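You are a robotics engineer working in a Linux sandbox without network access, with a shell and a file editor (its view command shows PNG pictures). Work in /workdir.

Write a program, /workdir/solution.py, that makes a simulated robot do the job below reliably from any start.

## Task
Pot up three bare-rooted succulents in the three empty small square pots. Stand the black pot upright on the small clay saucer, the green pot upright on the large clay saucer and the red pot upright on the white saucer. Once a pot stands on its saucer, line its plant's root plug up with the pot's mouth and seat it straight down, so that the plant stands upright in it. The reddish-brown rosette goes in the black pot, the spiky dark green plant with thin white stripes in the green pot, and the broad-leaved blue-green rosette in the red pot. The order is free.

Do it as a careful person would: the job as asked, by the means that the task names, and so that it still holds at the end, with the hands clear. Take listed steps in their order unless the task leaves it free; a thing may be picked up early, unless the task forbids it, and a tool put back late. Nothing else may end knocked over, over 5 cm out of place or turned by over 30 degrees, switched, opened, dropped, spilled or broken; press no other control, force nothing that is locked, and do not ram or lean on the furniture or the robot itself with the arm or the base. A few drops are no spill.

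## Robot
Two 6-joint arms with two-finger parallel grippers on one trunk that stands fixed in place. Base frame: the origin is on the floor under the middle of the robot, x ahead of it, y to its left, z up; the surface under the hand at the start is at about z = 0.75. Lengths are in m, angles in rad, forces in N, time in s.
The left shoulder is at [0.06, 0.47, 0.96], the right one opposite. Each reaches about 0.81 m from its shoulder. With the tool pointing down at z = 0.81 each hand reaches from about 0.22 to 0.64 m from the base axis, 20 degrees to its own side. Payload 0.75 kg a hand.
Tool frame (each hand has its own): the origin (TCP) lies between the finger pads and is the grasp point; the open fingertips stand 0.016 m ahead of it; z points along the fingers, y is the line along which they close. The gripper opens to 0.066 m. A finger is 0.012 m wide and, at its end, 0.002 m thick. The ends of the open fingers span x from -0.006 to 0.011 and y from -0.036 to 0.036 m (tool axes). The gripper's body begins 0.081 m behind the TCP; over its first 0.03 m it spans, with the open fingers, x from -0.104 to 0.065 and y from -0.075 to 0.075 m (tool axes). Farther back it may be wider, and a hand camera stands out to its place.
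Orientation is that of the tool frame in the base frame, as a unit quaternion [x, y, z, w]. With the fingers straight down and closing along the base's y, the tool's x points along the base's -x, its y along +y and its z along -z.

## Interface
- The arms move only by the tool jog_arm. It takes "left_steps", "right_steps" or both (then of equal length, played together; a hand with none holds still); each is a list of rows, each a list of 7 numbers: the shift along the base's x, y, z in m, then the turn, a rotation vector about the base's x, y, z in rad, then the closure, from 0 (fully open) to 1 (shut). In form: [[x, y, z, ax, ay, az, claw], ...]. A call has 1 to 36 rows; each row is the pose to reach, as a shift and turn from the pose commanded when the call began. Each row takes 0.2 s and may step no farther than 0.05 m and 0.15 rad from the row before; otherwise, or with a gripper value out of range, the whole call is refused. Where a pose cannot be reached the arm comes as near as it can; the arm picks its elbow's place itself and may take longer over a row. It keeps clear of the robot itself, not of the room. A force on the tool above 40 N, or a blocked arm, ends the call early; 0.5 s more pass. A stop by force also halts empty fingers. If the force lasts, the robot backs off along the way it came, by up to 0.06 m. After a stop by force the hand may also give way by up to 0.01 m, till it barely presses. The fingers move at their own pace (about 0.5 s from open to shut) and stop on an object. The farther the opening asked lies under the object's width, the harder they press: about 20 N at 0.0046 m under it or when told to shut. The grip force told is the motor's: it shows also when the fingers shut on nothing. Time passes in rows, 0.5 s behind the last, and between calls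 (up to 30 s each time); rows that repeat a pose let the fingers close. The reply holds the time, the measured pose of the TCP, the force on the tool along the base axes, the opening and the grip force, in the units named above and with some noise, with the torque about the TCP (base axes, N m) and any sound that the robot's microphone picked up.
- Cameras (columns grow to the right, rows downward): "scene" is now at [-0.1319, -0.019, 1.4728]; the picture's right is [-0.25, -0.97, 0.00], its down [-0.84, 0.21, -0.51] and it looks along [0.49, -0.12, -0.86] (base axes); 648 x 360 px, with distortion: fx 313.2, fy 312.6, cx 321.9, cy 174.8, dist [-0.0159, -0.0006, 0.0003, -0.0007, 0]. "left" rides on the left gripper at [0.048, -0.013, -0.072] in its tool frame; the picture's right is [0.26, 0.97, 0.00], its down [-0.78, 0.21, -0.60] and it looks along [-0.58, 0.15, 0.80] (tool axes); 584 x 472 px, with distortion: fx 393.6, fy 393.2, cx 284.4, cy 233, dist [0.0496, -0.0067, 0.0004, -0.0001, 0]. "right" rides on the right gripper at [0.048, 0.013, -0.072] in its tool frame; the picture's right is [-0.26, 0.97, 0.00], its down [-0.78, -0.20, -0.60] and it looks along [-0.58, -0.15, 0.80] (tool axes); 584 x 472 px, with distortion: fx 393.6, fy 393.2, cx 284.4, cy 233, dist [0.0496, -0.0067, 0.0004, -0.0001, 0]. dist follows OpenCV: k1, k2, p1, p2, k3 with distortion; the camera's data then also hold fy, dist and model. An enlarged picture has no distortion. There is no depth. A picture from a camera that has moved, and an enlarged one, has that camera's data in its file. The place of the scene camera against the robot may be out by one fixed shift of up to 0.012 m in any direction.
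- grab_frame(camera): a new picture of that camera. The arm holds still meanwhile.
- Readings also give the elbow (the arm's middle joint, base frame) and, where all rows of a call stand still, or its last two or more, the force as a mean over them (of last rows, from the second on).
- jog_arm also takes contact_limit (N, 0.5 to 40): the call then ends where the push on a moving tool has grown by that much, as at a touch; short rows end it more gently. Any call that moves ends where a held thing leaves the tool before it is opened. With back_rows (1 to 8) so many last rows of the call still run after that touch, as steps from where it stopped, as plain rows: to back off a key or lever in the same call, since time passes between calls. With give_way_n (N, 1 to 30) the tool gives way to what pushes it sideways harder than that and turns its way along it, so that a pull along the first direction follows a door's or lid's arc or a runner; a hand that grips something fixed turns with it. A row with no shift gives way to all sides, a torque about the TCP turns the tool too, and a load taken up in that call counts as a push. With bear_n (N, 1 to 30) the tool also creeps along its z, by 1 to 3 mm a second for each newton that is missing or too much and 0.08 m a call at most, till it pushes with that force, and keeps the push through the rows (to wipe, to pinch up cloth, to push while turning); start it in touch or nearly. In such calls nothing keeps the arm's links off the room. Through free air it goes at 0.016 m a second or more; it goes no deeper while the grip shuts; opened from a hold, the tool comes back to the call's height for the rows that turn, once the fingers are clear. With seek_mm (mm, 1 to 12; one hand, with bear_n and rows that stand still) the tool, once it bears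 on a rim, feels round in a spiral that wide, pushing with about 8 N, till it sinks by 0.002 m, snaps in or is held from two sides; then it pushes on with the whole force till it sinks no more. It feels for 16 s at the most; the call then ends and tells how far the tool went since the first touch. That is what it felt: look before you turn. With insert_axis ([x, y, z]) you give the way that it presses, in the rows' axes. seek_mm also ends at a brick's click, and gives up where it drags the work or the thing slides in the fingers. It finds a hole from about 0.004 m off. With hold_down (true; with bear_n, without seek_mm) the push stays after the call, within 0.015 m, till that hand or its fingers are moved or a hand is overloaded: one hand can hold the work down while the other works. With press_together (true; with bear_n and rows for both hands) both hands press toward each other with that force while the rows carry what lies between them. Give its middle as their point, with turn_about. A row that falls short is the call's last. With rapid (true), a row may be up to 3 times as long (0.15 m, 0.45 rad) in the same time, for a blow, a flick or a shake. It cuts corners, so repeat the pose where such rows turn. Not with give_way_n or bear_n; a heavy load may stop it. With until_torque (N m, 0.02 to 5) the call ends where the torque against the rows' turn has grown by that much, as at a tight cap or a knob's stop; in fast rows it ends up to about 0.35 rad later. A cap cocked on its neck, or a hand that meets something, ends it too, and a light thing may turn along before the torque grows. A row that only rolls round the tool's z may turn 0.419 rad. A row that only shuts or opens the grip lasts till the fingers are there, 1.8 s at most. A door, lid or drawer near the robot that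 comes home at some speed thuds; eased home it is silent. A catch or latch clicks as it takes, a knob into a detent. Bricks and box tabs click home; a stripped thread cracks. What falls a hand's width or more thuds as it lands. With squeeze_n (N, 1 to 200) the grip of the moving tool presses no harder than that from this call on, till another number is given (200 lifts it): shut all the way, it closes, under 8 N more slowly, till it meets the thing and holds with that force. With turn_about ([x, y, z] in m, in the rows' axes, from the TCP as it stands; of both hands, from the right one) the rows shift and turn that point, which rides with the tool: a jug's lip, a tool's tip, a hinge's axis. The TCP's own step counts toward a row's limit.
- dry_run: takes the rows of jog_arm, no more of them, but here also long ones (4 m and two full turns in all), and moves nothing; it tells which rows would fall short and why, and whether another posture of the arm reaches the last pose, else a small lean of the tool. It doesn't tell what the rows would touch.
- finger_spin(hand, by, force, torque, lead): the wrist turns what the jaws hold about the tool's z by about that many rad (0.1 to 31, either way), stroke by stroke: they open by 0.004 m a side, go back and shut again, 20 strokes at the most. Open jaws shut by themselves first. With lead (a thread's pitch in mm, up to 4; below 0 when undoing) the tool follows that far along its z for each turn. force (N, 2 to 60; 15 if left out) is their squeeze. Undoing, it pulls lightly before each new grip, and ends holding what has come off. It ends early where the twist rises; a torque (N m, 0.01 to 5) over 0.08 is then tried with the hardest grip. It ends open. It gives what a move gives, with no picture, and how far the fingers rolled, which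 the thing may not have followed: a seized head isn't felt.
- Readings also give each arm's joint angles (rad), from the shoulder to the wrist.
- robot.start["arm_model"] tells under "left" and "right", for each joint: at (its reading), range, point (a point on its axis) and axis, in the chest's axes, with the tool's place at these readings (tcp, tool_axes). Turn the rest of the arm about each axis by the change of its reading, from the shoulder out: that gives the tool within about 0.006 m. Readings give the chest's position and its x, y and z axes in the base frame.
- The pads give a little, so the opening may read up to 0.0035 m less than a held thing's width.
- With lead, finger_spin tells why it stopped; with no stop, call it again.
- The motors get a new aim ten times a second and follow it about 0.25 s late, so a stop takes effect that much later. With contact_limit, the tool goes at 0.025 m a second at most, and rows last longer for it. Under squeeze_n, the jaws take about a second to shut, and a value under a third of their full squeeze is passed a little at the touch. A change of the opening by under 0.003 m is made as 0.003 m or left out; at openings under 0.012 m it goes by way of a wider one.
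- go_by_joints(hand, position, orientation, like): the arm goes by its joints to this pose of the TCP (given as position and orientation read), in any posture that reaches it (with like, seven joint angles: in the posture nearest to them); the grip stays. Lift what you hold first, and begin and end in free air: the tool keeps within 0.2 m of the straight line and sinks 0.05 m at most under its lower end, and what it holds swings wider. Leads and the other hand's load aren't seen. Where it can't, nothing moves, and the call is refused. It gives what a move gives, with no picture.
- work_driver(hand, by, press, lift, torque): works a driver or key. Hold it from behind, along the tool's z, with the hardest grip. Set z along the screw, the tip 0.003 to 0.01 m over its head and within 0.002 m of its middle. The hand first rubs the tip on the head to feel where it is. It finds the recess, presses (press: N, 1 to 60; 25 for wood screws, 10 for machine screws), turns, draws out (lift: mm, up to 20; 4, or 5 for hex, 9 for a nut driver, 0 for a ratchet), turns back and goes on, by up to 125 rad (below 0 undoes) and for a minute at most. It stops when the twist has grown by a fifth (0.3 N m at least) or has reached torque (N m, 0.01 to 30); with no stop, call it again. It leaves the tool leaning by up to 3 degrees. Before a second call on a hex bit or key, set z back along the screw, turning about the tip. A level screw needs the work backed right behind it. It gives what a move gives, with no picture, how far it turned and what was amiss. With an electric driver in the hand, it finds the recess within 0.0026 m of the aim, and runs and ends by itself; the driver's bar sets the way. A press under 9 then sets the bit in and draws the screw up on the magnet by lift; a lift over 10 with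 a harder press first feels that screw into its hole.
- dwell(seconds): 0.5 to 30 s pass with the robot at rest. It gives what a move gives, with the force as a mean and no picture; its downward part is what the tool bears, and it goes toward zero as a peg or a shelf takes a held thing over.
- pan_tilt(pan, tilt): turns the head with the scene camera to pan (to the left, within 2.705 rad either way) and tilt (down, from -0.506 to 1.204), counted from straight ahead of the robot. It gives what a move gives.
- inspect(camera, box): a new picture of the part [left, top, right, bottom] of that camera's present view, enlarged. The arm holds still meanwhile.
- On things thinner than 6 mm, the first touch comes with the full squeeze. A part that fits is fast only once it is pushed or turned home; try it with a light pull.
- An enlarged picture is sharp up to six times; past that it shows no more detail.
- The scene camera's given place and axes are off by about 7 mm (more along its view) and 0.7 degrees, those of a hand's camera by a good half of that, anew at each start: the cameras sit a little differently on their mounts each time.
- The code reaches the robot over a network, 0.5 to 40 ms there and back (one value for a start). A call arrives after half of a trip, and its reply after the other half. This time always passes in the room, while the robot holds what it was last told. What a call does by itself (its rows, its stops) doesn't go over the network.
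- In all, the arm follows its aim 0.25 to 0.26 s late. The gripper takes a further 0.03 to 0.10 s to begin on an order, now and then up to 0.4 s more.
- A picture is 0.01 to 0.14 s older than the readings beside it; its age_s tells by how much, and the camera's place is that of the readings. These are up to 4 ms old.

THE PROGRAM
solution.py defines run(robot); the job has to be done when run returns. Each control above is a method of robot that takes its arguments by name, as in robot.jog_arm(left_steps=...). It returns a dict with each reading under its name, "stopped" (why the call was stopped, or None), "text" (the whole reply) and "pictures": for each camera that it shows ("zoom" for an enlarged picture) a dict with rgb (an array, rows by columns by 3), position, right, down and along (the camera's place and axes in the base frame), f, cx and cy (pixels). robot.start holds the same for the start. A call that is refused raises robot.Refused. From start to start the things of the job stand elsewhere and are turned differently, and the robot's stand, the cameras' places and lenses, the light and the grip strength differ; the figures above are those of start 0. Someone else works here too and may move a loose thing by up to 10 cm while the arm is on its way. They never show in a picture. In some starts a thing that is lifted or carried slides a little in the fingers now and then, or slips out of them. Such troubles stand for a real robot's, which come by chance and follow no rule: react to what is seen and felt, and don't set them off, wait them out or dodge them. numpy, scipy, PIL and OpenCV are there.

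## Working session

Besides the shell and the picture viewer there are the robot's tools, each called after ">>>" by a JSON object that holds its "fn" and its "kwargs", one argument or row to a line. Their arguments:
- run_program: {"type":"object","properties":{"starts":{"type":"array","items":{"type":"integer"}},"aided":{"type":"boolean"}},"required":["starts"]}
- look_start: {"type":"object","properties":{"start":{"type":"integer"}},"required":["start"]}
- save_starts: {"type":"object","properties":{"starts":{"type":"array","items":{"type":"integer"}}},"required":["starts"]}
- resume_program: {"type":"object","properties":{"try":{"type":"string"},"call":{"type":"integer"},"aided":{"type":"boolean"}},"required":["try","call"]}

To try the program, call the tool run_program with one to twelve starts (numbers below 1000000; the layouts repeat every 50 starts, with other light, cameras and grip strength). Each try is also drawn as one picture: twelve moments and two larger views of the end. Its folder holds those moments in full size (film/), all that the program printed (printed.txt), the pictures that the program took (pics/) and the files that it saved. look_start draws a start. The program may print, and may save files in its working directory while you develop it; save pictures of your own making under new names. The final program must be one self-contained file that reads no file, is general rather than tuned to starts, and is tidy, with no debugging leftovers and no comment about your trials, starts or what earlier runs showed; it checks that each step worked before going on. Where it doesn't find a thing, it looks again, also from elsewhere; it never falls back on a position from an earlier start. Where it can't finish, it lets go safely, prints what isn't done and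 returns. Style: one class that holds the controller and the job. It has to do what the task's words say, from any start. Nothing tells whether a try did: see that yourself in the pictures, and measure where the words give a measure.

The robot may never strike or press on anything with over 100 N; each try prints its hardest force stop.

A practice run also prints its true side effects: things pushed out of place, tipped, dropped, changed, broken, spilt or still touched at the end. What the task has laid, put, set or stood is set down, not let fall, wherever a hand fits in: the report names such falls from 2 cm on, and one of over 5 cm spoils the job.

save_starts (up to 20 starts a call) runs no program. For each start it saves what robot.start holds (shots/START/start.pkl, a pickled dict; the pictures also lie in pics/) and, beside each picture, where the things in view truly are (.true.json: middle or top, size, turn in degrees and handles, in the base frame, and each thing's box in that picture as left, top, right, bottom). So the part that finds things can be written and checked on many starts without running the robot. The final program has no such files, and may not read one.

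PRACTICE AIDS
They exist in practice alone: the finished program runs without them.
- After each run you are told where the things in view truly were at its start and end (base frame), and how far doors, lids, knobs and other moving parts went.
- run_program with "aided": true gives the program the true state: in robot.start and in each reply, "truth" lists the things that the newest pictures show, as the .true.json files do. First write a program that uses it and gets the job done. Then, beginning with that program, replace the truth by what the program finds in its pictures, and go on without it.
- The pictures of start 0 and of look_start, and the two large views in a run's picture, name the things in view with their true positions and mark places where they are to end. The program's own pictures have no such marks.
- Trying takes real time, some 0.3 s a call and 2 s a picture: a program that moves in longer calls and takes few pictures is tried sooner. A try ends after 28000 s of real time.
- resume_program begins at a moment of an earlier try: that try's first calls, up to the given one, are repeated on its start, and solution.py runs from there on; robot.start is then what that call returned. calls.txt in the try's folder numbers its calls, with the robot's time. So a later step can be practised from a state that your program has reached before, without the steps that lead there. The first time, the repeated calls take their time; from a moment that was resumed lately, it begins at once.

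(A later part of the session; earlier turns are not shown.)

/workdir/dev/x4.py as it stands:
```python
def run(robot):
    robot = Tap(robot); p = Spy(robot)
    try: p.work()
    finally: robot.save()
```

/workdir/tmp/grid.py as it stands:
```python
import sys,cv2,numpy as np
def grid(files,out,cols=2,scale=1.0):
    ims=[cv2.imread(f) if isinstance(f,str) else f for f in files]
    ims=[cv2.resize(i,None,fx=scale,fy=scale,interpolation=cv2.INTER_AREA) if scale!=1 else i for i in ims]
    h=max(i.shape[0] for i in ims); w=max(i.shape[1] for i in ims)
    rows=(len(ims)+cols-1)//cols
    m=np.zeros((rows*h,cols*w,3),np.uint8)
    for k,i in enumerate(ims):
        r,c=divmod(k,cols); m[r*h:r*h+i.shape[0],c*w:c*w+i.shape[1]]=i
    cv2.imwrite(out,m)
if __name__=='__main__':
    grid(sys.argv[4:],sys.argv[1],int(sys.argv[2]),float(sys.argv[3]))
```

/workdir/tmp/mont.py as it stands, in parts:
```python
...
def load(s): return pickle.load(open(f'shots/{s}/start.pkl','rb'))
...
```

>>> {"fn": "run_program", "kwargs": {
  "starts": [30,31,32,33,34,35,36,37,38,39]
}}

```text
start 30: the program ran to its end; ended at 356 s after 221 calls; force stops 0; side effects: none; picture: runs/048_start30/film.png
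truly, at the start (base frame, m): red houseleek nursery pot middle [0.25, 0.185, 0.779], turned 122.0 degrees; pot saucer top [0.408, 0.136, 0.758], turned 110.0 degrees; zebra haworthia nursery pot middle [0.28, -0.078, 0.779], turned -175.0 degrees; clay saucer top [0.41, -0.05, 0.758], turned -90.0 degrees; blue echeveria nursery pot middle [0.37, -0.395, 0.779], turned -83.0 degrees; saucer top [0.441, -0.248, 0.754], turned -3.0 degrees; red houseleek middle [0.258, 0.314, 0.793], turned -169.0 degrees; pot spare top [0.25, 0.185, 0.753], turned 122.0 degrees; zebra haworthia middle [0.261, 0.035, 0.803], turned 2.0 degrees; blue echeveria middle [0.254, -0.175, 0.797], turned 95.0 degrees; pot red top [0.37, -0.395, 0.753], turned -83.0 degrees; plant saucer middle [0.408, 0.136, 0.76], turned 110.0 degrees; clay saucer middle [0.41, -0.05, 0.764], turned -90.0 degrees; white saucer middle [0.441, -0.248, 0.761], turned -3.0 degrees; metal scoop middle [0.545, 0.25, 0.771], turned 82.0 degrees; potting mix tub middle [0.625, 0.035, 0.785], turned -90.0 degrees
truly, at the end (base frame, m): red houseleek nursery pot middle [0.407, 0.139, 0.787], turned 137.0 degrees; pot saucer top [0.408, 0.136, 0.758], turned 110.0 degrees; zebra haworthia nursery pot middle [0.409, -0.051, 0.787], turned 139.0 degrees; clay saucer top [0.41, -0.05, 0.758], turned -90.0 degrees; blue echeveria nursery pot middle [0.441, -0.248, 0.783], turned -62.0 degrees; saucer top [0.441, -0.248, 0.754], turned -3.0 degrees; red houseleek middle [0.408, 0.141, 0.804], turned 137.0 degrees; pot spare top [0.407, 0.139, 0.761], turned 137.0 degrees; zebra haworthia middle [0.41, -0.05, 0.814], turned 50.0 degrees; pot spare top [0.409, -0.051, 0.761], turned 139.0 degrees; blue echeveria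 middle [0.444, -0.244, 0.804], turned 117.0 degrees; pot red top [0.441, -0.248, 0.757], turned -62.0 degrees; watering jug middle [0.585, 0.535, 0.822], turned 110.0 degrees; white saucer middle [0.441, -0.248, 0.761], turned -3.0 degrees; metal scoop middle [0.545, 0.25, 0.771], turned 82.0 degrees; plant saucer middle [0.408, 0.136, 0.76], turned 110.0 degrees
truly, parts that move: plant mister trigger turns from 0 (shut) to 20 (open) degrees: -0 at the start, -0 to -0 on the way, -0 at the end

start 31: the program ran to its end; ended at 362 s after 206 calls; force stops 0; side effects: none; picture: runs/048_start31/film.png
truly, at the start (base frame, m): red houseleek nursery pot middle [0.284, 0.167, 0.779], turned -44.0 degrees; pot saucer top [0.406, 0.235, 0.758], turned 1.0 degrees; zebra haworthia nursery pot middle [0.274, -0.095, 0.779], turned 127.0 degrees; clay saucer top [0.435, -0.034, 0.758], turned 102.0 degrees; blue echeveria nursery pot middle [0.276, -0.402, 0.779], turned 175.0 degrees; saucer top [0.453, -0.32, 0.754], turned 159.0 degrees; red houseleek middle [0.286, 0.301, 0.793], turned -145.0 degrees; zebra haworthia middle [0.271, 0.052, 0.803], turned -45.0 degrees; pot spare top [0.274, -0.095, 0.753], turned 127.0 degrees; blue echeveria middle [0.27, -0.28, 0.797], turned 177.0 degrees; pot red top [0.276, -0.402, 0.753], turned 175.0 degrees; white saucer middle [0.453, -0.32, 0.761], turned 159.0 degrees; plant saucer middle [0.406, 0.235, 0.76], turned 1.0 degrees; clay saucer middle [0.435, -0.034, 0.764], turned 102.0 degrees; green echeveria middle [0.655, -0.231, 0.801], turned -89.0 degrees; metal scoop middle [0.545, 0.25, 0.771], turned 82.0 degrees
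truly, at the end (base frame, m): red houseleek nursery pot middle [0.406, 0.236, 0.787], turned -34.0 degrees; pot saucer top [0.406, 0.235, 0.758], turned 1.0 degrees; zebra haworthia nursery pot middle [0.435, -0.034, 0.787], turned 49.0 degrees; clay saucer top [0.435, -0.034, 0.758], turned 102.0 degrees; blue echeveria nursery pot middle [0.453, -0.318, 0.783], turned -72.0 degrees; saucer top [0.453, -0.32, 0.754], turned 159.0 degrees; red houseleek middle [0.405, 0.238, 0.804], turned 146.0 degrees; pot spare top [0.406, 0.236, 0.761], turned -34.0 degrees; zebra haworthia middle [0.434, -0.035, 0.814], turned -131.0 degrees; pot spare top [0.435, -0.034, 0.761], turned 49.0 degrees; blue echeveria middle [0.456, -0.315, 0.804], turned 108.0 degrees; pot red top [0.453, -0.318, 0.757], turned -72.0 degrees; white saucer middle [0.453, -0.32, 0.761], turned 159.0 degrees; watering jug middle [0.585, 0.535, 0.822], turned 110.0 degrees; plant saucer middle [0.406, 0.235, 0.76], turned 1.0 degrees; metal scoop middle [0.545, 0.25, 0.771], turned 82.0 degrees
truly, parts that move: plant mister trigger turns from 0 (shut) to 20 (open) degrees: -0 at the start, -0 to -0 on the way, -0 at the end

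start 32: the program ran to its end; ended at 400 s after 224 calls; force stops 0; side effects: none; picture: runs/048_start32/film.png
truly, at the start (base frame, m): red houseleek nursery pot middle [0.39, 0.191, 0.779], turned 46.0 degrees; pot saucer top [0.507, 0.128, 0.758], turned -25.0 degrees; zebra haworthia nursery pot middle [0.365, -0.146, 0.779], turned 43.0 degrees; clay saucer top [0.535, -0.054, 0.758], turned 172.0 degrees; blue echeveria nursery pot middle [0.417, -0.486, 0.779], turned -157.0 degrees; saucer top [0.51, -0.3, 0.754], turned -90.0 degrees; red houseleek middle [0.441, 0.286, 0.793], turned 4.0 degrees; pot spare top [0.39, 0.191, 0.753], turned 46.0 degrees; zebra haworthia middle [0.362, -0.047, 0.803], turned -95.0 degrees; pot spare top [0.365, -0.146, 0.753], turned 43.0 degrees; blue echeveria middle [0.357, -0.312, 0.797], turned 114.0 degrees; pot red top [0.417, -0.486, 0.753], turned -157.0 degrees; plant saucer middle [0.507, 0.128, 0.76], turned -25.0 degrees; clay saucer middle [0.535, -0.054, 0.764], turned 172.0 degrees; white saucer middle [0.51, -0.3, 0.761], turned -90.0 degrees; metal scoop middle [0.645, 0.2, 0.771], turned 82.0 degrees
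truly, at the end (base frame, m): red houseleek nursery pot middle [0.502, 0.129, 0.787], turned -33.0 degrees; zebra haworthia nursery pot middle [0.53, -0.056, 0.787], turned -54.0 degrees; clay saucer top [0.535, -0.054, 0.758], turned 172.0 degrees; blue echeveria nursery pot middle [0.51, -0.303, 0.783], turned -158.0 degrees; saucer top [0.51, -0.3, 0.754], turned -90.0 degrees; red houseleek middle [0.499, 0.129, 0.804], turned -123.0 degrees; pot spare top [0.502, 0.129, 0.761], turned -33.0 degrees; zebra haworthia middle [0.528, -0.057, 0.814], turned -143.0 degrees; pot spare top [0.53, -0.056, 0.761], turned -54.0 degrees; blue echeveria middle [0.513, -0.299, 0.804], turned 114.0 degrees; pot red top [0.51, -0.303, 0.757], turned -158.0 degrees; white saucer middle [0.51, -0.3, 0.761], turned -90.0 degrees; watering jug middle [0.685, 0.485, 0.822], turned 110.0 degrees

start 33: the program ran to its end; ended at 390 s after 235 calls; force stops 0; side effects: none; picture: runs/048_start33/film.png
truly, at the start (base frame, m): red houseleek nursery pot middle [0.274, 0.207, 0.779], turned 166.0 degrees; pot saucer top [0.403, 0.228, 0.758], turned 5.0 degrees; zebra haworthia nursery pot middle [0.27, -0.034, 0.779], turned -65.0 degrees; clay saucer top [0.439, 0.024, 0.758], turned 155.0 degrees; blue echeveria nursery pot middle [0.33, -0.351, 0.779], turned 160.0 degrees; saucer top [0.402, -0.182, 0.754], turned -178.0 degrees; red houseleek middle [0.354, 0.405, 0.793], turned 160.0 degrees; zebra haworthia middle [0.248, 0.063, 0.803], turned 72.0 degrees; blue echeveria middle [0.263, -0.167, 0.797], turned 81.0 degrees; pot red top [0.33, -0.351, 0.753], turned 160.0 degrees; plant saucer middle [0.403, 0.228, 0.76], turned 5.0 degrees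; white saucer middle [0.402, -0.182, 0.761], turned -178.0 degrees; clay saucer middle [0.439, 0.024, 0.764], turned 155.0 degrees; metal scoop middle [0.545, 0.3, 0.771], turned 82.0 degrees; potting mix tub middle [0.625, 0.085, 0.785], turned -90.0 degrees; green echeveria middle [0.655, -0.181, 0.801], turned -89.0 degrees
truly, at the end (base frame, m): red houseleek nursery pot middle [0.406, 0.228, 0.787], turned -123.0 degrees; pot saucer top [0.403, 0.228, 0.758], turned 5.0 degrees; zebra haworthia nursery pot middle [0.427, 0.029, 0.787], turned -144.0 degrees; blue echeveria nursery pot middle [0.405, -0.182, 0.783], turned -144.0 degrees; saucer top [0.402, -0.182, 0.754], turned -178.0 degrees; red houseleek middle [0.406, 0.229, 0.804], turned 147.0 degrees; pot spare top [0.406, 0.228, 0.761], turned -123.0 degrees; zebra haworthia middle [0.429, 0.03, 0.814], turned 36.0 degrees; pot spare top [0.427, 0.029, 0.761], turned -144.0 degrees; blue echeveria middle [0.407, -0.177, 0.804], turned 126.0 degrees; plant saucer middle [0.403, 0.228, 0.76], turned 5.0 degrees; watering jug middle [0.585, 0.585, 0.822], turned 110.0 degrees; metal scoop middle [0.545, 0.3, 0.771], turned 82.0 degrees; white saucer middle [0.402, -0.182, 0.761], turned -178.0 degrees; plant mister trigger middle [0.715, 0.361, 0.93], turned to -0.0 degrees (shut 0.0, open 20.0); spoon middle [0.622, 0.3, 0.759], turned -84.0 degrees
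truly, parts that move: plant mister trigger turns from 0 (shut) to 20 (open) degrees: -0 at the start, -0 to -0 on the way, -0 at the end
Setback: the black pot has been moved

start 34: the program ran to its end; ended at 389 s after 231 calls; force stops 0; side effects: none; picture: runs/048_start34/film.png
truly, at the start (base frame, m): red houseleek nursery pot middle [0.277, 0.14, 0.779], turned 136.0 degrees; pot saucer top [0.396, 0.244, 0.758], turned 42.0 degrees; zebra haworthia nursery pot middle [0.27, -0.104, 0.779], turned 19.0 degrees; clay saucer top [0.43, -0.037, 0.758], turned 94.0 degrees; blue echeveria nursery pot middle [0.378, -0.456, 0.779], turned 98.0 degrees; saucer top [0.458, -0.298, 0.754], turned -168.0 degrees; red houseleek middle [0.248, 0.229, 0.793], turned 68.0 degrees; pot spare top [0.277, 0.14, 0.753], turned 136.0 degrees; zebra haworthia middle [0.276, 0.006, 0.803], turned 132.0 degrees; blue echeveria middle [0.256, -0.24, 0.797], turned 96.0 degrees; pot red top [0.378, -0.456, 0.753], turned 98.0 degrees; clay saucer middle [0.43, -0.037, 0.764], turned 94.0 degrees; plant saucer middle [0.396, 0.244, 0.76], turned 42.0 degrees; metal scoop middle [0.545, 0.2, 0.771], turned 82.0 degrees; potting mix tub middle [0.625, -0.015, 0.785], turned -90.0 degrees; spoon middle [0.622, 0.2, 0.759], turned -84.0 degrees
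truly, at the end (base frame, m): red houseleek nursery pot middle [0.408, 0.24, 0.787], turned 143.0 degrees; pot saucer top [0.396, 0.244, 0.758], turned 42.0 degrees; zebra haworthia nursery pot middle [0.426, -0.038, 0.787], turned -43.0 degrees; blue echeveria nursery pot middle [0.455, -0.301, 0.783], turned 110.0 degrees; saucer top [0.458, -0.298, 0.754], turned -168.0 degrees; red houseleek middle [0.409, 0.242, 0.804], turned 143.0 degrees; pot spare top [0.408, 0.24, 0.761], turned 143.0 degrees; zebra haworthia middle [0.424, -0.036, 0.814], turned 137.0 degrees; blue echeveria middle [0.459, -0.297, 0.804], turned 110.0 degrees; pot red top [0.456, -0.301, 0.757], turned 110.0 degrees; white saucer middle [0.458, -0.298, 0.761], turned -168.0 degrees; watering jug middle [0.585, 0.485, 0.822], turned 110.0 degrees; plant saucer middle [0.396, 0.244, 0.76], turned 42.0 degrees; metal scoop middle [0.545, 0.2, 0.771], turned 82.0 degrees; green echeveria middle [0.655, -0.281, 0.801], turned -89.0 degrees; plant mister trigger middle [0.715, 0.261, 0.93], turned to -0.0 degrees (shut 0.0, open 20.0)
truly, parts that move: plant mister trigger turns from 0 (shut) to 20 (open) degrees: -0 at the start, -0 to -0 on the way, -0 at the end

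start 35: the program ran to its end; ended at 366 s after 214 calls; force stops 0; side effects: none; picture: runs/048_start35/film.png
truly, at the start (base frame, m): red houseleek nursery pot middle [0.276, 0.158, 0.779], turned -4.0 degrees; pot saucer top [0.393, 0.143, 0.758], turned 4.0 degrees; zebra haworthia nursery pot middle [0.245, -0.138, 0.779], turned 107.0 degrees; clay saucer top [0.441, -0.092, 0.758], turned -105.0 degrees; blue echeveria nursery pot middle [0.251, -0.396, 0.779], turned 105.0 degrees; saucer top [0.441, -0.326, 0.754], turned -95.0 degrees; red houseleek middle [0.303, 0.26, 0.793], turned 127.0 degrees; pot spare top [0.276, 0.158, 0.753], turned -4.0 degrees; zebra haworthia middle [0.25, -0.042, 0.803], turned 25.0 degrees; blue echeveria middle [0.263, -0.264, 0.797], turned -145.0 degrees; pot red top [0.251, -0.396, 0.753], turned 105.0 degrees; white saucer middle [0.441, -0.326, 0.761], turned -95.0 degrees; clay saucer middle [0.441, -0.092, 0.764], turned -105.0 degrees; plant saucer middle [0.393, 0.143, 0.76], turned 4.0 degrees; green echeveria middle [0.655, -0.281, 0.801], turned -89.0 degrees; green echeveria nursery pot middle [0.659, -0.279, 0.78], turned -89.0 degrees
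truly, at the end (base frame, m): red houseleek nursery pot middle [0.393, 0.142, 0.787], turned 45.0 degrees; pot saucer top [0.393, 0.143, 0.758], turned 4.0 degrees; zebra haworthia nursery pot middle [0.439, -0.094, 0.787], turned 44.0 degrees; clay saucer top [0.441, -0.092, 0.758], turned -105.0 degrees; blue echeveria nursery pot middle [0.44, -0.326, 0.783], turned -161.0 degrees; saucer top [0.441, -0.326, 0.754], turned -95.0 degrees; red houseleek middle [0.393, 0.144, 0.804], turned 135.0 degrees; pot spare top [0.393, 0.142, 0.761], turned 45.0 degrees; zebra haworthia middle [0.443, -0.093, 0.814], turned 44.0 degrees; pot spare top [0.439, -0.094, 0.761], turned 44.0 degrees; blue echeveria middle [0.436, -0.33, 0.804], turned -71.0 degrees; pot red top [0.44, -0.326, 0.757], turned -161.0 degrees; white saucer middle [0.441, -0.326, 0.761], turned -95.0 degrees; watering jug middle [0.585, 0.485, 0.822], turned 110.0 degrees; plant saucer middle [0.393, 0.143, 0.76], turned 4.0 degrees; metal scoop middle [0.545, 0.2, 0.771], turned 82.0 degrees
truly, parts that move: plant mister trigger turns from 0 (shut) to 20 (open) degrees: -0 at the start, -0 to -0 on the way, -0 at the end

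start 36: the program ran to its end; ended at 413 s after 237 calls; force stops 0; side effects: none; picture: runs/048_start36/film.png
truly, at the start (base frame, m): red houseleek nursery pot middle [0.351, 0.123, 0.779], turned -102.0 degrees; pot saucer top [0.454, 0.197, 0.758], turned 84.0 degrees; zebra haworthia nursery pot middle [0.299, -0.083, 0.779], turned 135.0 degrees; clay saucer top [0.453, -0.003, 0.758], turned -92.0 degrees; blue echeveria nursery pot middle [0.305, -0.322, 0.779], turned -105.0 degrees; saucer top [0.464, -0.366, 0.754], turned -5.0 degrees; red houseleek middle [0.434, 0.35, 0.793], turned 36.0 degrees; pot spare top [0.351, 0.123, 0.753], turned -102.0 degrees; zebra haworthia middle [0.326, 0.04, 0.803], turned -100.0 degrees; blue echeveria middle [0.304, -0.231, 0.797], turned 141.0 degrees; pot red top [0.305, -0.322, 0.753], turned -105.0 degrees; white saucer middle [0.464, -0.366, 0.761], turned -5.0 degrees; plant saucer middle [0.454, 0.197, 0.76], turned 84.0 degrees; clay saucer middle [0.453, -0.003, 0.764], turned -92.0 degrees; green echeveria middle [0.705, -0.231, 0.801], turned -89.0 degrees; green echeveria nursery pot middle [0.709, -0.229, 0.779], turned -89.0 degrees
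truly, at the end (base frame, m): red houseleek nursery pot middle [0.448, 0.198, 0.787], turned -32.0 degrees; pot saucer top [0.454, 0.197, 0.758], turned 84.0 degrees; zebra haworthia nursery pot middle [0.452, -0.001, 0.787], turned 49.0 degrees; blue echeveria nursery pot middle [0.463, -0.368, 0.783], turned -169.0 degrees; saucer top [0.464, -0.366, 0.754], turned -5.0 degrees; red houseleek middle [0.45, 0.198, 0.804], turned 58.0 degrees; pot spare top [0.448, 0.198, 0.761], turned -32.0 degrees; zebra haworthia middle [0.449, -0.003, 0.814], turned -131.0 degrees; pot spare top [0.452, -0.001, 0.761], turned 49.0 degrees; blue echeveria middle [0.466, -0.365, 0.804], turned 102.0 degrees; pot red top [0.463, -0.368, 0.757], turned -169.0 degrees; white saucer middle [0.464, -0.366, 0.761], turned -5.0 degrees; plant saucer middle [0.454, 0.197, 0.76], turned 84.0 degrees; watering jug middle [0.635, 0.535, 0.822], turned 110.0 degrees; metal scoop middle [0.595, 0.25, 0.771], turned 82.0 degrees
Setback: the black pot is not where it should be

start 37: the program ran to its end; ended at 432 s after 247 calls; force stops 0; side effects: none; picture: runs/048_start37/film.png
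truly, at the start (base frame, m): red houseleek nursery pot middle [0.346, 0.179, 0.779], turned -129.0 degrees; pot saucer top [0.483, 0.098, 0.758], turned 90.0 degrees; zebra haworthia nursery pot middle [0.353, -0.068, 0.779], turned 171.0 degrees; clay saucer top [0.51, -0.05, 0.758], turned -90.0 degrees; blue echeveria nursery pot middle [0.374, -0.388, 0.779], turned 145.0 degrees; saucer top [0.553, -0.277, 0.754], turned -59.0 degrees; red houseleek middle [0.463, 0.386, 0.793], turned -16.0 degrees; pot spare top [0.346, 0.179, 0.753], turned -129.0 degrees; zebra haworthia middle [0.359, 0.014, 0.803], turned 23.0 degrees; pot spare top [0.353, -0.068, 0.753], turned 171.0 degrees; blue echeveria middle [0.364, -0.173, 0.797], turned 147.0 degrees; pot red top [0.374, -0.388, 0.753], turned 145.0 degrees; plant saucer middle [0.483, 0.098, 0.76], turned 90.0 degrees; clay saucer middle [0.51, -0.05, 0.764], turned -90.0 degrees; white saucer middle [0.553, -0.277, 0.761], turned -59.0 degrees; metal scoop middle [0.645, 0.25, 0.771], turned 82.0 degrees
truly, at the end (base frame, m): red houseleek nursery pot middle [0.481, 0.099, 0.787], turned -39.0 degrees; pot saucer top [0.483, 0.098, 0.758], turned 90.0 degrees; zebra haworthia nursery pot middle [0.507, -0.051, 0.787], turned 132.0 degrees; blue echeveria nursery pot middle [0.549, -0.28, 0.783], turned 106.0 degrees; saucer top [0.553, -0.277, 0.754], turned -59.0 degrees; red houseleek middle [0.478, 0.1, 0.804], turned -129.0 degrees; pot spare top [0.481, 0.099, 0.761], turned -39.0 degrees; zebra haworthia middle [0.509, -0.049, 0.814], turned 41.0 degrees; pot spare top [0.507, -0.051, 0.761], turned 132.0 degrees; blue echeveria middle [0.553, -0.275, 0.804], turned 108.0 degrees; pot red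 top [0.55, -0.28, 0.757], turned 106.0 degrees; white saucer middle [0.553, -0.277, 0.761], turned -59.0 degrees; watering jug middle [0.685, 0.535, 0.822], turned 110.0 degrees

start 38: the program ran to its end; ended at 419 s after 237 calls; force stops 0; side effects: none; picture: runs/048_start38/film.png
truly, at the start (base frame, m): red houseleek nursery pot middle [0.354, 0.196, 0.779], turned -141.0 degrees; pot saucer top [0.46, 0.21, 0.758], turned -90.0 degrees; zebra haworthia nursery pot middle [0.315, -0.056, 0.779], turned -20.0 degrees; clay saucer top [0.494, 0.029, 0.758], turned -107.0 degrees; blue echeveria nursery pot middle [0.444, -0.344, 0.779], turned -81.0 degrees; saucer top [0.463, -0.177, 0.754], turned 95.0 degrees; red houseleek middle [0.364, 0.345, 0.793], turned -152.0 degrees; pot spare top [0.354, 0.196, 0.753], turned -141.0 degrees; zebra haworthia middle [0.33, 0.033, 0.803], turned 7.0 degrees; pot spare top [0.315, -0.056, 0.753], turned -20.0 degrees; blue echeveria middle [0.312, -0.16, 0.797], turned -68.0 degrees; pot red top [0.444, -0.344, 0.753], turned -81.0 degrees; plant saucer middle [0.46, 0.21, 0.76], turned -90.0 degrees; clay saucer middle [0.494, 0.029, 0.764], turned -107.0 degrees; white saucer middle [0.463, -0.177, 0.761], turned 95.0 degrees; metal scoop middle [0.595, 0.3, 0.771], turned 82.0 degrees
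truly, at the end (base frame, m): red houseleek nursery pot middle [0.459, 0.21, 0.787], turned -30.0 degrees; pot saucer top [0.46, 0.21, 0.758], turned -90.0 degrees; zebra haworthia nursery pot middle [0.493, 0.03, 0.787], turned -130.0 degrees; clay saucer top [0.494, 0.029, 0.758], turned -107.0 degrees; blue echeveria nursery pot middle [0.462, -0.175, 0.783], turned -54.0 degrees; saucer top [0.463, -0.177, 0.754], turned 95.0 degrees; red houseleek middle [0.459, 0.213, 0.804], turned 150.0 degrees; pot spare top [0.459, 0.21, 0.761], turned -30.0 degrees; zebra haworthia middle [0.495, 0.032, 0.814], turned 50.0 degrees; pot spare top [0.493, 0.03, 0.761], turned -130.0 degrees; blue echeveria middle [0.461, -0.18, 0.804], turned -54.0 degrees; pot red top [0.462, -0.175, 0.757], turned -54.0 degrees; plant saucer middle [0.46, 0.21, 0.76], turned -90.0 degrees; white saucer middle [0.463, -0.177, 0.761], turned 95.0 degrees; metal scoop middle [0.595, 0.3, 0.771], turned 82.0 degrees; watering jug middle [0.635, 0.585, 0.822], turned 110.0 degrees
Setback: the black pot is not where it should be

start 39: the program ran to its end; ended at 381 s after 219 calls; force stops 0; side effects: none; picture: runs/048_start39/film.png
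truly, at the start (base frame, m): red houseleek nursery pot middle [0.297, 0.067, 0.779], turned 97.0 degrees; pot saucer top [0.461, 0.074, 0.758], turned 66.0 degrees; zebra haworthia nursery pot middle [0.301, -0.19, 0.779], turned -146.0 degrees; clay saucer top [0.46, -0.1, 0.758], turned -90.0 degrees; blue echeveria nursery pot middle [0.423, -0.477, 0.779], turned 164.0 degrees; saucer top [0.492, -0.309, 0.754], turned -163.0 degrees; red houseleek middle [0.439, 0.301, 0.793], turned -139.0 degrees; pot spare top [0.297, 0.067, 0.753], turned 97.0 degrees; zebra haworthia middle [0.326, -0.064, 0.803], turned -173.0 degrees; blue echeveria middle [0.313, -0.312, 0.797], turned 173.0 degrees; pot red top [0.423, -0.477, 0.753], turned 164.0 degrees; plant saucer middle [0.461, 0.074, 0.76], turned 66.0 degrees; clay saucer middle [0.46, -0.1, 0.764], turned -90.0 degrees; white saucer middle [0.492, -0.309, 0.761], turned -163.0 degrees; metal scoop middle [0.595, 0.2, 0.771], turned 82.0 degrees; potting mix tub middle [0.675, -0.015, 0.785], turned -90.0 degrees
truly, at the end (base frame, m): red houseleek nursery pot middle [0.46, 0.072, 0.787], turned 48.0 degrees; pot saucer top [0.461, 0.074, 0.758], turned 66.0 degrees; zebra haworthia nursery pot middle [0.46, -0.101, 0.787], turned 130.0 degrees; clay saucer top [0.46, -0.1, 0.758], turned -90.0 degrees; blue echeveria nursery pot middle [0.49, -0.312, 0.783], turned -163.0 degrees; saucer top [0.492, -0.309, 0.754], turned -163.0 degrees; red houseleek middle [0.459, 0.074, 0.804], turned 138.0 degrees; pot spare top [0.46, 0.072, 0.761], turned 48.0 degrees; zebra haworthia middle [0.458, -0.103, 0.814], turned -140.0 degrees; pot spare top [0.46, -0.101, 0.761], turned 130.0 degrees; blue echeveria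 middle [0.493, -0.309, 0.804], turned 107.0 degrees; pot red top [0.49, -0.312, 0.757], turned -163.0 degrees; white saucer middle [0.492, -0.309, 0.761], turned -163.0 degrees; watering jug middle [0.635, 0.485, 0.822], turned 110.0 degrees
truly, parts that move: plant mister trigger turns from 0 (shut) to 20 (open) degrees: -0 at the start, -0 to -0 on the way, -0 at the end
```

```bash
cd /workdir && ls runs/048_start34 && ls runs/048_start34/pics | tr '\n' ' ' | head -c 3000; echo; head -c 1500 runs/048_start34/calls.txt; ls runs/048_start34/film
```

```text
calls.txt
film
film.png
pics
printed.txt
solution.py
000_left.json 000_left.png 000_right.json 000_right.png 000_scene.json 000_scene.png 001_left.json 001_left.png 002_right.json 002_right.png 007_scene.json 007_scene.png 008_zoom.json 008_zoom.png 009_zoom.json 009_zoom.png 010_zoom.json 010_zoom.png 011_zoom.json 011_zoom.png 012_zoom.json 012_zoom.png 013_zoom.json 013_zoom.png 014_zoom.json 014_zoom.png 015_zoom.json 015_zoom.png 016_zoom.json 016_zoom.png 017_zoom.json 017_zoom.png 018_zoom.json 018_zoom.png 019_zoom.json 019_zoom.png 020_zoom.json 020_zoom.png 024_zoom.json 024_zoom.png 025_left.json 025_left.png 029_left.json 029_left.png 031_left.json 031_left.png 034_left.json 034_left.png 038_left.json 038_left.png 041_left.json 041_left.png 046_left.json 046_left.png 047_zoom.json 047_zoom.png 050_left.json 050_left.png 059_scene.json 059_scene.png 060_zoom.json 060_zoom.png 061_zoom.json 061_zoom.png 065_zoom.json 065_zoom.png 066_left.json 066_left.png 072_left.json 072_left.png 075_left.json 075_left.png 078_left.json 078_left.png 082_left.json 082_left.png 087_left.json 087_left.png 092_left.json 092_left.png 093_zoom.json 093_zoom.png 096_left.json 096_left.png 102_left.json 102_left.png 110_scene.json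 110_scene.png 111_zoom.json 111_zoom.png 112_zoom.json 112_zoom.png 114_zoom.json 114_zoom.png 115_right.json 115_right.png 121_right.json 121_right.png 123_right.json 123_right.png 127_right.json 127_right.png 130_right.json 130_right.png 135_right.json 135_right.png 137_right.json 137_right.png 138_zoom.json 138_zoom.png 141_right.json 141_right.png 149_scene.json 149_scene.png 150_zoom.json 150_zoom.png 151_zoom.json 151_zoom.png 153_zoom.json 153_zoom.png 154_right.json 154_right.png 158_right.json 158_right.png 160_right.json 160_right.png 163_right.json 163_right.png 167_right.json 167_right.png 170_right.json 170_right.png 175_right.json 175_right.png 176_zoom.json 176_zoom.png 178_right.json 178_right.png 180_right.json 180_right.png 187_scene.json 187_scene.png 188_zoom.json 188_zoom.png 189_zoom.json 189_zoom.png 192_zoom.json 192_zoom.png 193_right.json 193_right.png 196_right.json 196_right.png 198_right.json 198_right.png 203_right.json 203_right.png 207_right.json 207_right.png 211_right.json 211_right.png 214_right.json 214_right.png 215_zoom.json 215_zoom.png 220_right.json 220_right.png 228_scene.json 228_scene.png 229_zoom.json 229_zoom.png 230_zoom.json 230_zoom.png 233_zoom.json 233_zoom.png 234_right.json 234_right.png 236_right.json 236_right.png 238_right.json 238_right.png 241_right.json 241_right.png 244_right.json 244_right.png 247_right.json 247_right.png 252_right.json 252_right.png 253_zoom.json 253_zoom.png 257_right.json 257_right.png 259_right.json 259_right.png 266_scene.json 266_scene.png 267_zoom.json 267_zoom.png 268_zoom.json 268_zoom.png 
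1 0.2 s grab_frame
2 0.5 s grab_frame
3 1.7 s pan_tilt
4 7.7 s jog_arm
5 12.3 s jog_arm
6 12.3 s grab_frame
7 12.3 s inspect
8 12.6 s inspect
9 12.9 s inspect
10 13.3 s inspect
11 13.7 s inspect
12 14.1 s inspect
13 14.4 s inspect
14 14.8 s inspect
15 15.1 s inspect
16 15.3 s inspect
17 15.8 s inspect
18 16.8 s inspect
19 18.4 s inspect
20 25.6 s jog_arm
21 25.6 s inspect
22 25.8 s grab_frame
23 29.3 s jog_arm
24 30.9 s jog_arm
25 30.9 s grab_frame
26 33.2 s jog_arm
27 33.3 s grab_frame
28 36.1 s jog_arm
29 36.1 s grab_frame
30 39.9 s jog_arm
31 41.6 s jog_arm
32 41.6 s grab_frame
33 44.0 s jog_arm
34 46.5 s jog_arm
35 46.6 s grab_frame
36 48.6 s jog_arm
37 50.7 s jog_arm
38 52.2 s jog_arm
39 52.3 s grab_frame
40 52.7 s inspect
41 54.6 s jog_arm
42 54.7 s grab_frame
43 57.1 s jog_arm
44 58.6 s jog_arm
45 60.1 s jog_arm
46 62.5 s jog_arm
47 64.1 s jog_arm
48 68.7 s jog_arm
49 68.7 s grab_frame
50 68.9 s inspect
51 69.2 s inspect
52 77.3 s jog_arm
53 78.9 s jog_arm
54 78.9 s inspect
55 79.1 s grab_frame
56 82.3 s jog_arm
57 83.8 s jog_arm
58 85.3 s jog_arm
59 86.9 s jog_arm
60 86.9 s grab_frame
61 89.0 s jog_arm
62 89.0 s grab_frame
63 92.1 s jog_arm
64 93.6 s jog_arm
65 93.6 s grab_frame
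66 97.3 s jog_arm
67 99.1 s jog_arm
68 99.1 s grab_frame
69 102.5 s jog_arm
70 108.2 s jog_arm
71 108.2 s grab_frame
72 115.2 s jog_arm
73 117.3 s jog_arm
74 118.8 s jog_arm
75 118.8 s grab_frame
76 119.4 s inspect
77 121.3 s jog_arm
78 121.3 s grab_frame
79 123.5 s jog_arm
80 125.1 s jog_arm
00_0s.png
01_26s.png
02_49s.png
03_69s.png
04_97s.png
05_121s.png
06_151s.png
07_188s.png
08_229s.png
09_284s.png
10_344s.png
11_389s.png
```

View /workdir/runs/048_start34/film.png

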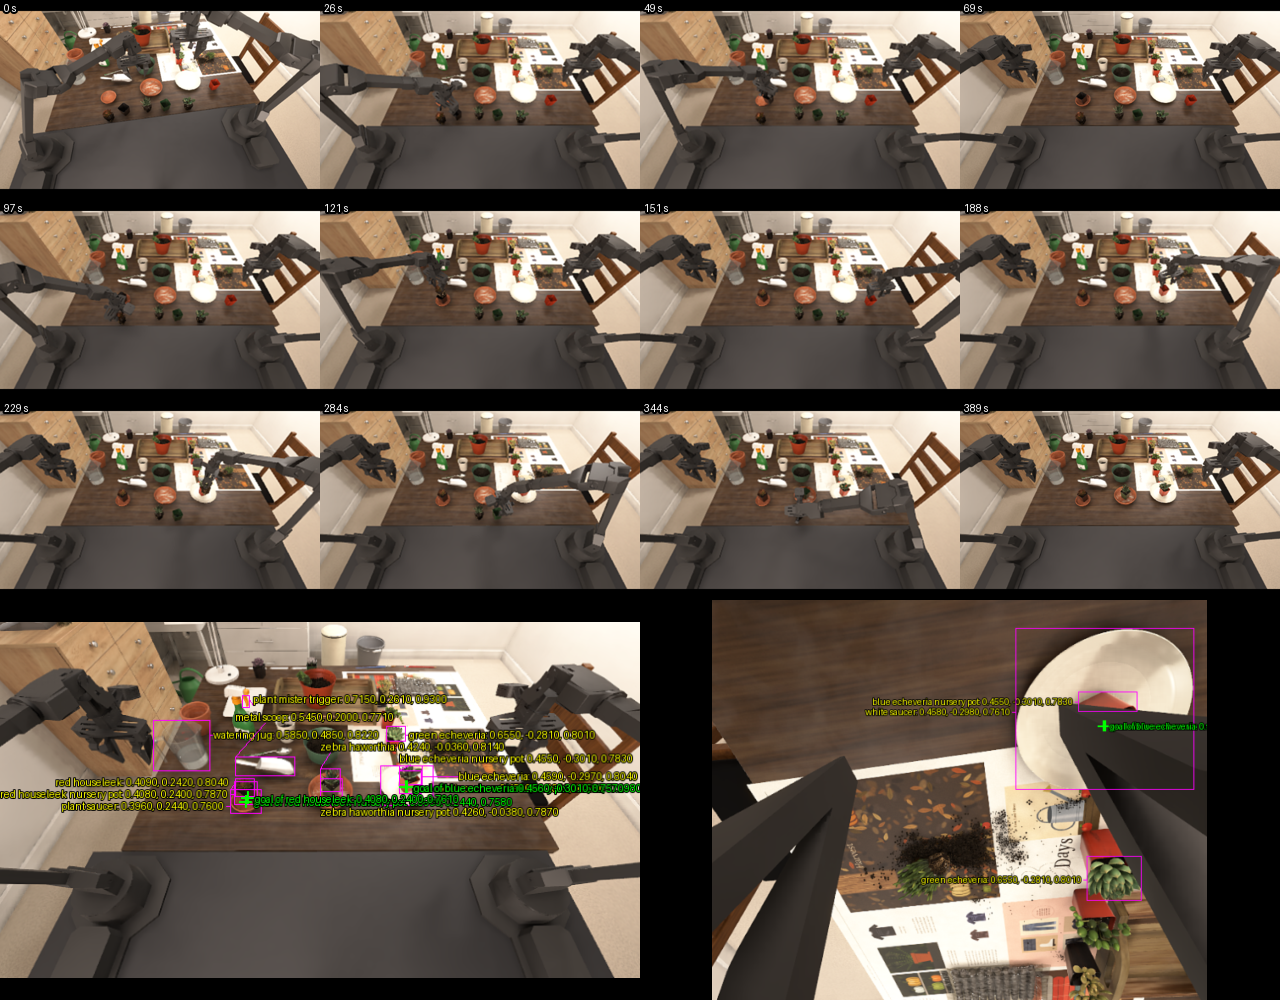

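```bash
cd /workdir && export OMP_NUM_THREADS=1 && P=runs/048_start34/pics && python3 tmp/grid.py tmp/g34.png 4 0.6 $P/047_zoom.png $P/060_zoom.png $P/093_zoom.png $P/111_zoom.png $P/087_left.png $P/092_left.png $P/096_left.png $P/102_left.png; ls runs/048_start33/pics/*.png | xargs -n1 basename | tr '\n' ' '
```

```text
000_left.png 000_right.png 000_scene.png 001_left.png 002_right.png 007_scene.png 008_zoom.png 009_zoom.png 010_zoom.png 011_zoom.png 012_zoom.png 013_zoom.png 014_zoom.png 015_zoom.png 016_zoom.png 017_zoom.png 018_zoom.png 019_zoom.png 020_zoom.png 021_zoom.png 023_zoom.png 026_zoom.png 027_left.png 032_scene.png 033_zoom.png 034_zoom.png 038_zoom.png 039_left.png 041_left.png 044_left.png 046_left.png 050_left.png 056_left.png 060_left.png 061_zoom.png 063_left.png 073_scene.png 074_zoom.png 075_zoom.png 077_zoom.png 078_left.png 083_left.png 085_left.png 088_left.png 091_left.png 095_left.png 100_left.png 101_zoom.png 106_left.png 108_left.png 116_scene.png 117_zoom.png 118_zoom.png 120_zoom.png 121_right.png 124_right.png 127_right.png 129_right.png 133_right.png 137_right.png 139_right.png 140_zoom.png 143_right.png 152_scene.png 153_zoom.png 154_zoom.png 156_zoom.png 157_right.png 162_right.png 164_right.png 166_right.png 170_right.png 173_right.png 178_right.png 179_zoom.png 181_right.png 183_right.png 190_scene.png 191_zoom.png 192_zoom.png 195_zoom.png 196_right.png 199_right.png 201_right.png 203_right.png 206_right.png 210_right.png 214_right.png 215_zoom.png 220_right.png 229_scene.png 230_zoom.png 231_zoom.png 233_zoom.png 234_left.png 236_left.png 238_left.png 240_left.png 244_left.png 247_left.png 251_left.png 252_zoom.png 255_left.png 261_left.png 268_scene.png 269_zoom.png 270_zoom.png 
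```

View /workdir/tmp/g34.png

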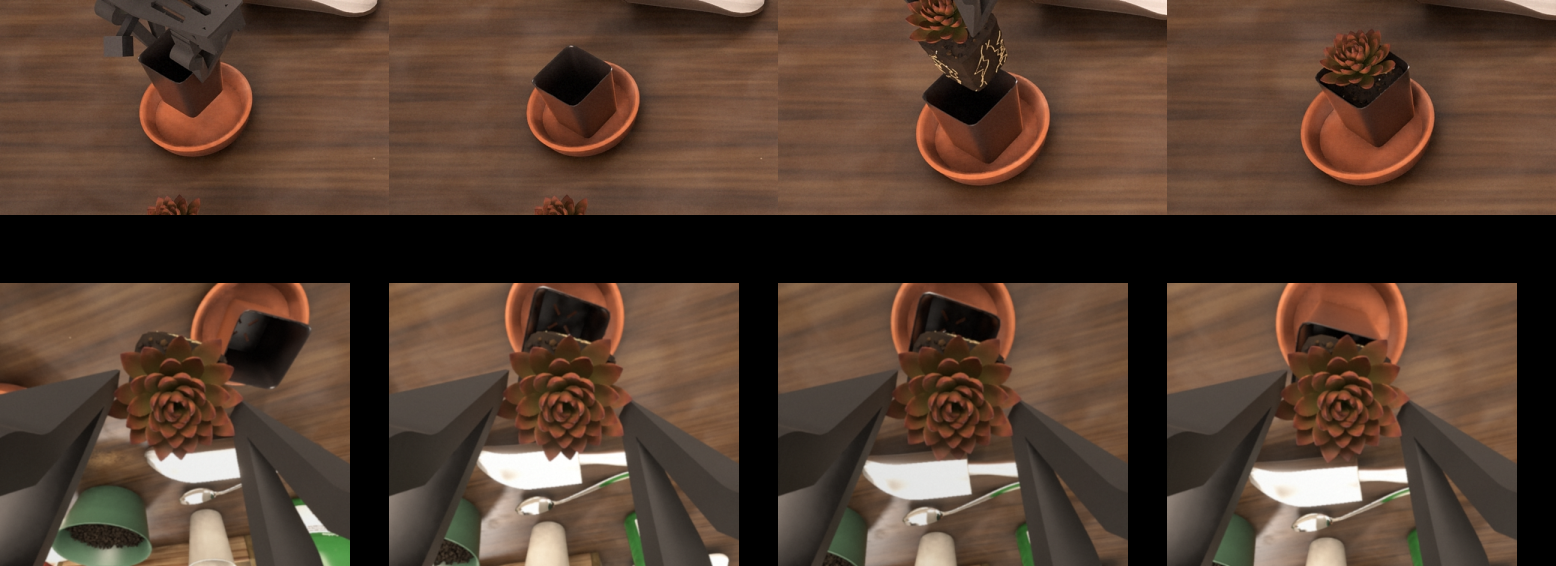

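```bash
cd /workdir && cp solution.py validated_048.py && cp -r src src_v8 && cmp validated_048.py runs/048_start34/solution.py; python3 dev/mk.py dev/x4.py
```

```text
(no output)
```

>>> {"fn": "run_program", "kwargs": {
  "starts": [34,33],
  "aided": true
}}

```text
start 34: the program ran to its end; ended at 393 s after 228 calls; force stops 0; side effects: pot red tipped; string of tears tipped; pot black tipped; crassula cream tipped; something was spilt; picture: runs/049_start34/film.png
truly, at the start (base frame, m): red houseleek nursery pot middle [0.277, 0.14, 0.779], turned 136.0 degrees; pot saucer top [0.396, 0.244, 0.758], turned 42.0 degrees; zebra haworthia nursery pot middle [0.27, -0.104, 0.779], turned 19.0 degrees; clay saucer top [0.43, -0.037, 0.758], turned 94.0 degrees; blue echeveria nursery pot middle [0.378, -0.456, 0.779], turned 98.0 degrees; saucer top [0.458, -0.298, 0.754], turned -168.0 degrees; red houseleek middle [0.248, 0.229, 0.793], turned 68.0 degrees; pot spare top [0.277, 0.14, 0.753], turned 136.0 degrees; zebra haworthia middle [0.276, 0.006, 0.803], turned 132.0 degrees; blue echeveria middle [0.256, -0.24, 0.797], turned 96.0 degrees; pot red top [0.378, -0.456, 0.753], turned 98.0 degrees; clay saucer middle [0.43, -0.037, 0.764], turned 94.0 degrees; plant saucer middle [0.396, 0.244, 0.76], turned 42.0 degrees; metal scoop middle [0.545, 0.2, 0.771], turned 82.0 degrees; potting mix tub middle [0.625, -0.015, 0.785], turned -90.0 degrees; spoon middle [0.622, 0.2, 0.759], turned -84.0 degrees
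truly, at the end (base frame, m): red houseleek nursery pot middle [0.405, 0.238, 0.787], turned 140.0 degrees; pot saucer top [0.396, 0.244, 0.758], turned 43.0 degrees; zebra haworthia nursery pot middle [0.427, -0.037, 0.787], turned -43.0 degrees; blue echeveria nursery pot middle [0.458, -0.298, 0.783], turned 110.0 degrees; saucer top [0.458, -0.298, 0.754], turned -169.0 degrees; red houseleek middle [0.405, 0.24, 0.804], turned 139.0 degrees; pot spare top [0.405, 0.238, 0.761], turned 140.0 degrees; zebra haworthia middle [0.425, -0.034, 0.814], turned 137.0 degrees; pot spare top [0.427, -0.037, 0.761], turned -43.0 degrees; blue echeveria middle [0.462, -0.295, 0.804], turned 110.0 degrees; pot red top [0.458, -0.298, 0.757], turned 110.0 degrees; white saucer middle [0.458, -0.298, 0.761], turned -169.0 degrees; watering jug middle [0.585, 0.485, 0.822], turned 110.0 degrees; plant saucer middle [0.396, 0.244, 0.76], turned 43.0 degrees; metal scoop middle [0.545, 0.2, 0.771], turned 82.0 degrees; green echeveria middle [0.655, -0.28, 0.801], turned -89.0 degrees
truly, parts that move: plant mister trigger turns from 0 (shut) to 20 (open) degrees: -0 at the start, -0 to -0 on the way, -0 at the end

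start 33: the program ran to its end; ended at 389 s after 228 calls; force stops 0; side effects: none; picture: runs/049_start33/film.png
truly, at the start (base frame, m): red houseleek nursery pot middle [0.274, 0.207, 0.779], turned 166.0 degrees; pot saucer top [0.403, 0.228, 0.758], turned 5.0 degrees; zebra haworthia nursery pot middle [0.27, -0.034, 0.779], turned -65.0 degrees; clay saucer top [0.439, 0.024, 0.758], turned 155.0 degrees; blue echeveria nursery pot middle [0.33, -0.351, 0.779], turned 160.0 degrees; saucer top [0.402, -0.182, 0.754], turned -178.0 degrees; red houseleek middle [0.354, 0.405, 0.793], turned 160.0 degrees; zebra haworthia middle [0.248, 0.063, 0.803], turned 72.0 degrees; blue echeveria middle [0.263, -0.167, 0.797], turned 81.0 degrees; pot red top [0.33, -0.351, 0.753], turned 160.0 degrees; plant saucer middle [0.403, 0.228, 0.76], turned 5.0 degrees; white saucer middle [0.402, -0.182, 0.761], turned -178.0 degrees; clay saucer middle [0.439, 0.024, 0.764], turned 155.0 degrees; metal scoop middle [0.545, 0.3, 0.771], turned 82.0 degrees; potting mix tub middle [0.625, 0.085, 0.785], turned -90.0 degrees; green echeveria middle [0.655, -0.181, 0.801], turned -89.0 degrees
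truly, at the end (base frame, m): red houseleek nursery pot middle [0.405, 0.229, 0.787], turned 148.0 degrees; pot saucer top [0.403, 0.228, 0.758], turned 5.0 degrees; zebra haworthia nursery pot middle [0.436, 0.026, 0.787], turned -129.0 degrees; blue echeveria nursery pot middle [0.403, -0.181, 0.783], turned -143.0 degrees; saucer top [0.402, -0.182, 0.754], turned -178.0 degrees; red houseleek middle [0.405, 0.232, 0.804], turned 147.0 degrees; pot spare top [0.405, 0.229, 0.761], turned 148.0 degrees; zebra haworthia middle [0.435, 0.027, 0.814], turned 140.0 degrees; pot spare top [0.436, 0.026, 0.761], turned -129.0 degrees; blue echeveria middle [0.406, -0.176, 0.804], turned 126.0 degrees; pot red top [0.403, -0.181, 0.757], turned -143.0 degrees; plant saucer middle [0.403, 0.228, 0.76], turned 5.0 degrees; watering jug middle [0.585, 0.585, 0.822], turned 110.0 degrees; metal scoop middle [0.545, 0.3, 0.771], turned 82.0 degrees; white saucer middle [0.402, -0.182, 0.761], turned -178.0 degrees; plant mister trigger middle [0.715, 0.361, 0.93], turned to -0.0 degrees (shut 0.0, open 20.0)
truly, parts that move: plant mister trigger turns from 0 (shut) to 20 (open) degrees: -0 at the start, -0 to -0 on the way, -0 at the end
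```

```bash
cd /workdir && cp validated_048.py solution.py && export OMP_NUM_THREADS=1 && cat > tmp/t60.py <<'E'
"""when do bystanders move?"""
import sys,pickle,numpy as np
st,calls=pickle.load(open('/workdir/runs/%s/tap.pkl'%sys.argv[1],'rb'))
last={}
JOB=('red houseleek','zebra haworthia','blue echeveria')
for k,(name,kw,r) in enumerate([('start',{},st)]+calls):
    for t in r.get('truth',[]):
        if 'centre' not in t or t['name'].startswith(JOB): continue
        v=(np.array(t['centre']),t.get('yaw',0),t.get('tilt',0),k)
        o=last.get(t['name'])
        if o is not None and (np.abs(v[0]-o[0]).max()>0.0009 or abs(v[1]-o[1])>=1 or abs(v[2]-o[2])>=1):
            print('calls %d..%d t=%.0f'%(o[3],k,r['time_s']),t['name'],o[0],o[1],o[2],'->',v[0],v[1],v[2])
        last[t['name']]=v
print(sorted(last))
E
python3 tmp/t60.py 049_start34 | cut -c1-200 | head -50; python3 tmp/t60.py 045_start202 | cut -c1-200 | head -30
```

```text
calls 48..49 t=72 plant saucer [0.396 0.244 0.76 ] 42.0 0 -> [0.396 0.244 0.76 ] 43.0 0
calls 78..79 t=134 plant saucer [0.396 0.244 0.76 ] 43.0 0 -> [0.396 0.244 0.76 ] 42.0 0
calls 81..82 t=139 plant saucer [0.396 0.244 0.76 ] 42.0 0 -> [0.396 0.244 0.76 ] 43.0 0
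calls 114..115 t=192 white saucer [ 0.458 -0.298  0.761] -168.0 0 -> [ 0.458 -0.298  0.761] -169.0 0
calls 150..151 t=252 white saucer [ 0.458 -0.298  0.761] -169.0 0 -> [ 0.458 -0.298  0.761] -168.0 0
calls 151..152 t=254 green echeveria [ 0.655 -0.281  0.801] -89.0 0 -> [ 0.655 -0.282  0.801] -89.0 0
calls 151..152 t=254 green echeveria nursery pot [ 0.659 -0.279  0.779] -89.0 0 -> [ 0.659 -0.28   0.779] -89.0 0
calls 152..153 t=255 white saucer [ 0.458 -0.298  0.761] -168.0 0 -> [ 0.458 -0.298  0.761] -169.0 0
calls 153..154 t=259 green echeveria [ 0.655 -0.282  0.801] -89.0 0 -> [ 0.655 -0.281  0.801] -89.0 0
calls 153..154 t=259 green echeveria nursery pot [ 0.659 -0.28   0.779] -89.0 0 -> [ 0.658 -0.279  0.779] -89.0 0
calls 162..163 t=279 white saucer [ 0.458 -0.298  0.761] -169.0 0 -> [ 0.458 -0.299  0.761] -169.0 0
calls 166..167 t=284 white saucer [ 0.458 -0.299  0.761] -169.0 0 -> [ 0.458 -0.298  0.761] -169.0 0
calls 181..182 t=313 white saucer [ 0.458 -0.298  0.761] -169.0 0 -> [ 0.458 -0.299  0.761] -169.0 0
calls 39..40 t=54 green echeveria nursery pot [ 0.709 -0.229  0.779] -89.0 0 -> [ 0.709 -0.23   0.779] -89.0 0
calls 40..41 t=56 green echeveria [ 0.705 -0.231  0.801] -89.0 0 -> [ 0.705 -0.232  0.801] -89.0 0
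calls 72..73 t=112 green echeveria [ 0.705 -0.232  0.801] -89.0 0 -> [ 0.705 -0.231  0.801] -89.0 0
calls 72..73 t=112 green echeveria nursery pot [ 0.709 -0.23   0.779] -89.0 0 -> [ 0.709 -0.229  0.779] -89.0 0
calls 73..74 t=114 green echeveria [ 0.705 -0.231  0.801] -89.0 0 -> [ 0.705 -0.232  0.801] -89.0 0
['clay saucer', 'coral cactus', 'green echeveria', 'green echeveria nursery pot', 'metal scoop', 'plant saucer', 'potting mix tub', 'watering jug', 'white saucer']Traceback (most recent call last):
  File "/workdir/tmp/t60.py", line 12, in <module>
    print('calls %d..%d t=%.0f'%(o[3],k,r['time_s']),t['name'],o[0],o[1],o[2],'->',v[0],v[1],v[2])
                                        ~^^^^^^^^^^
KeyError: 'time_s'
```

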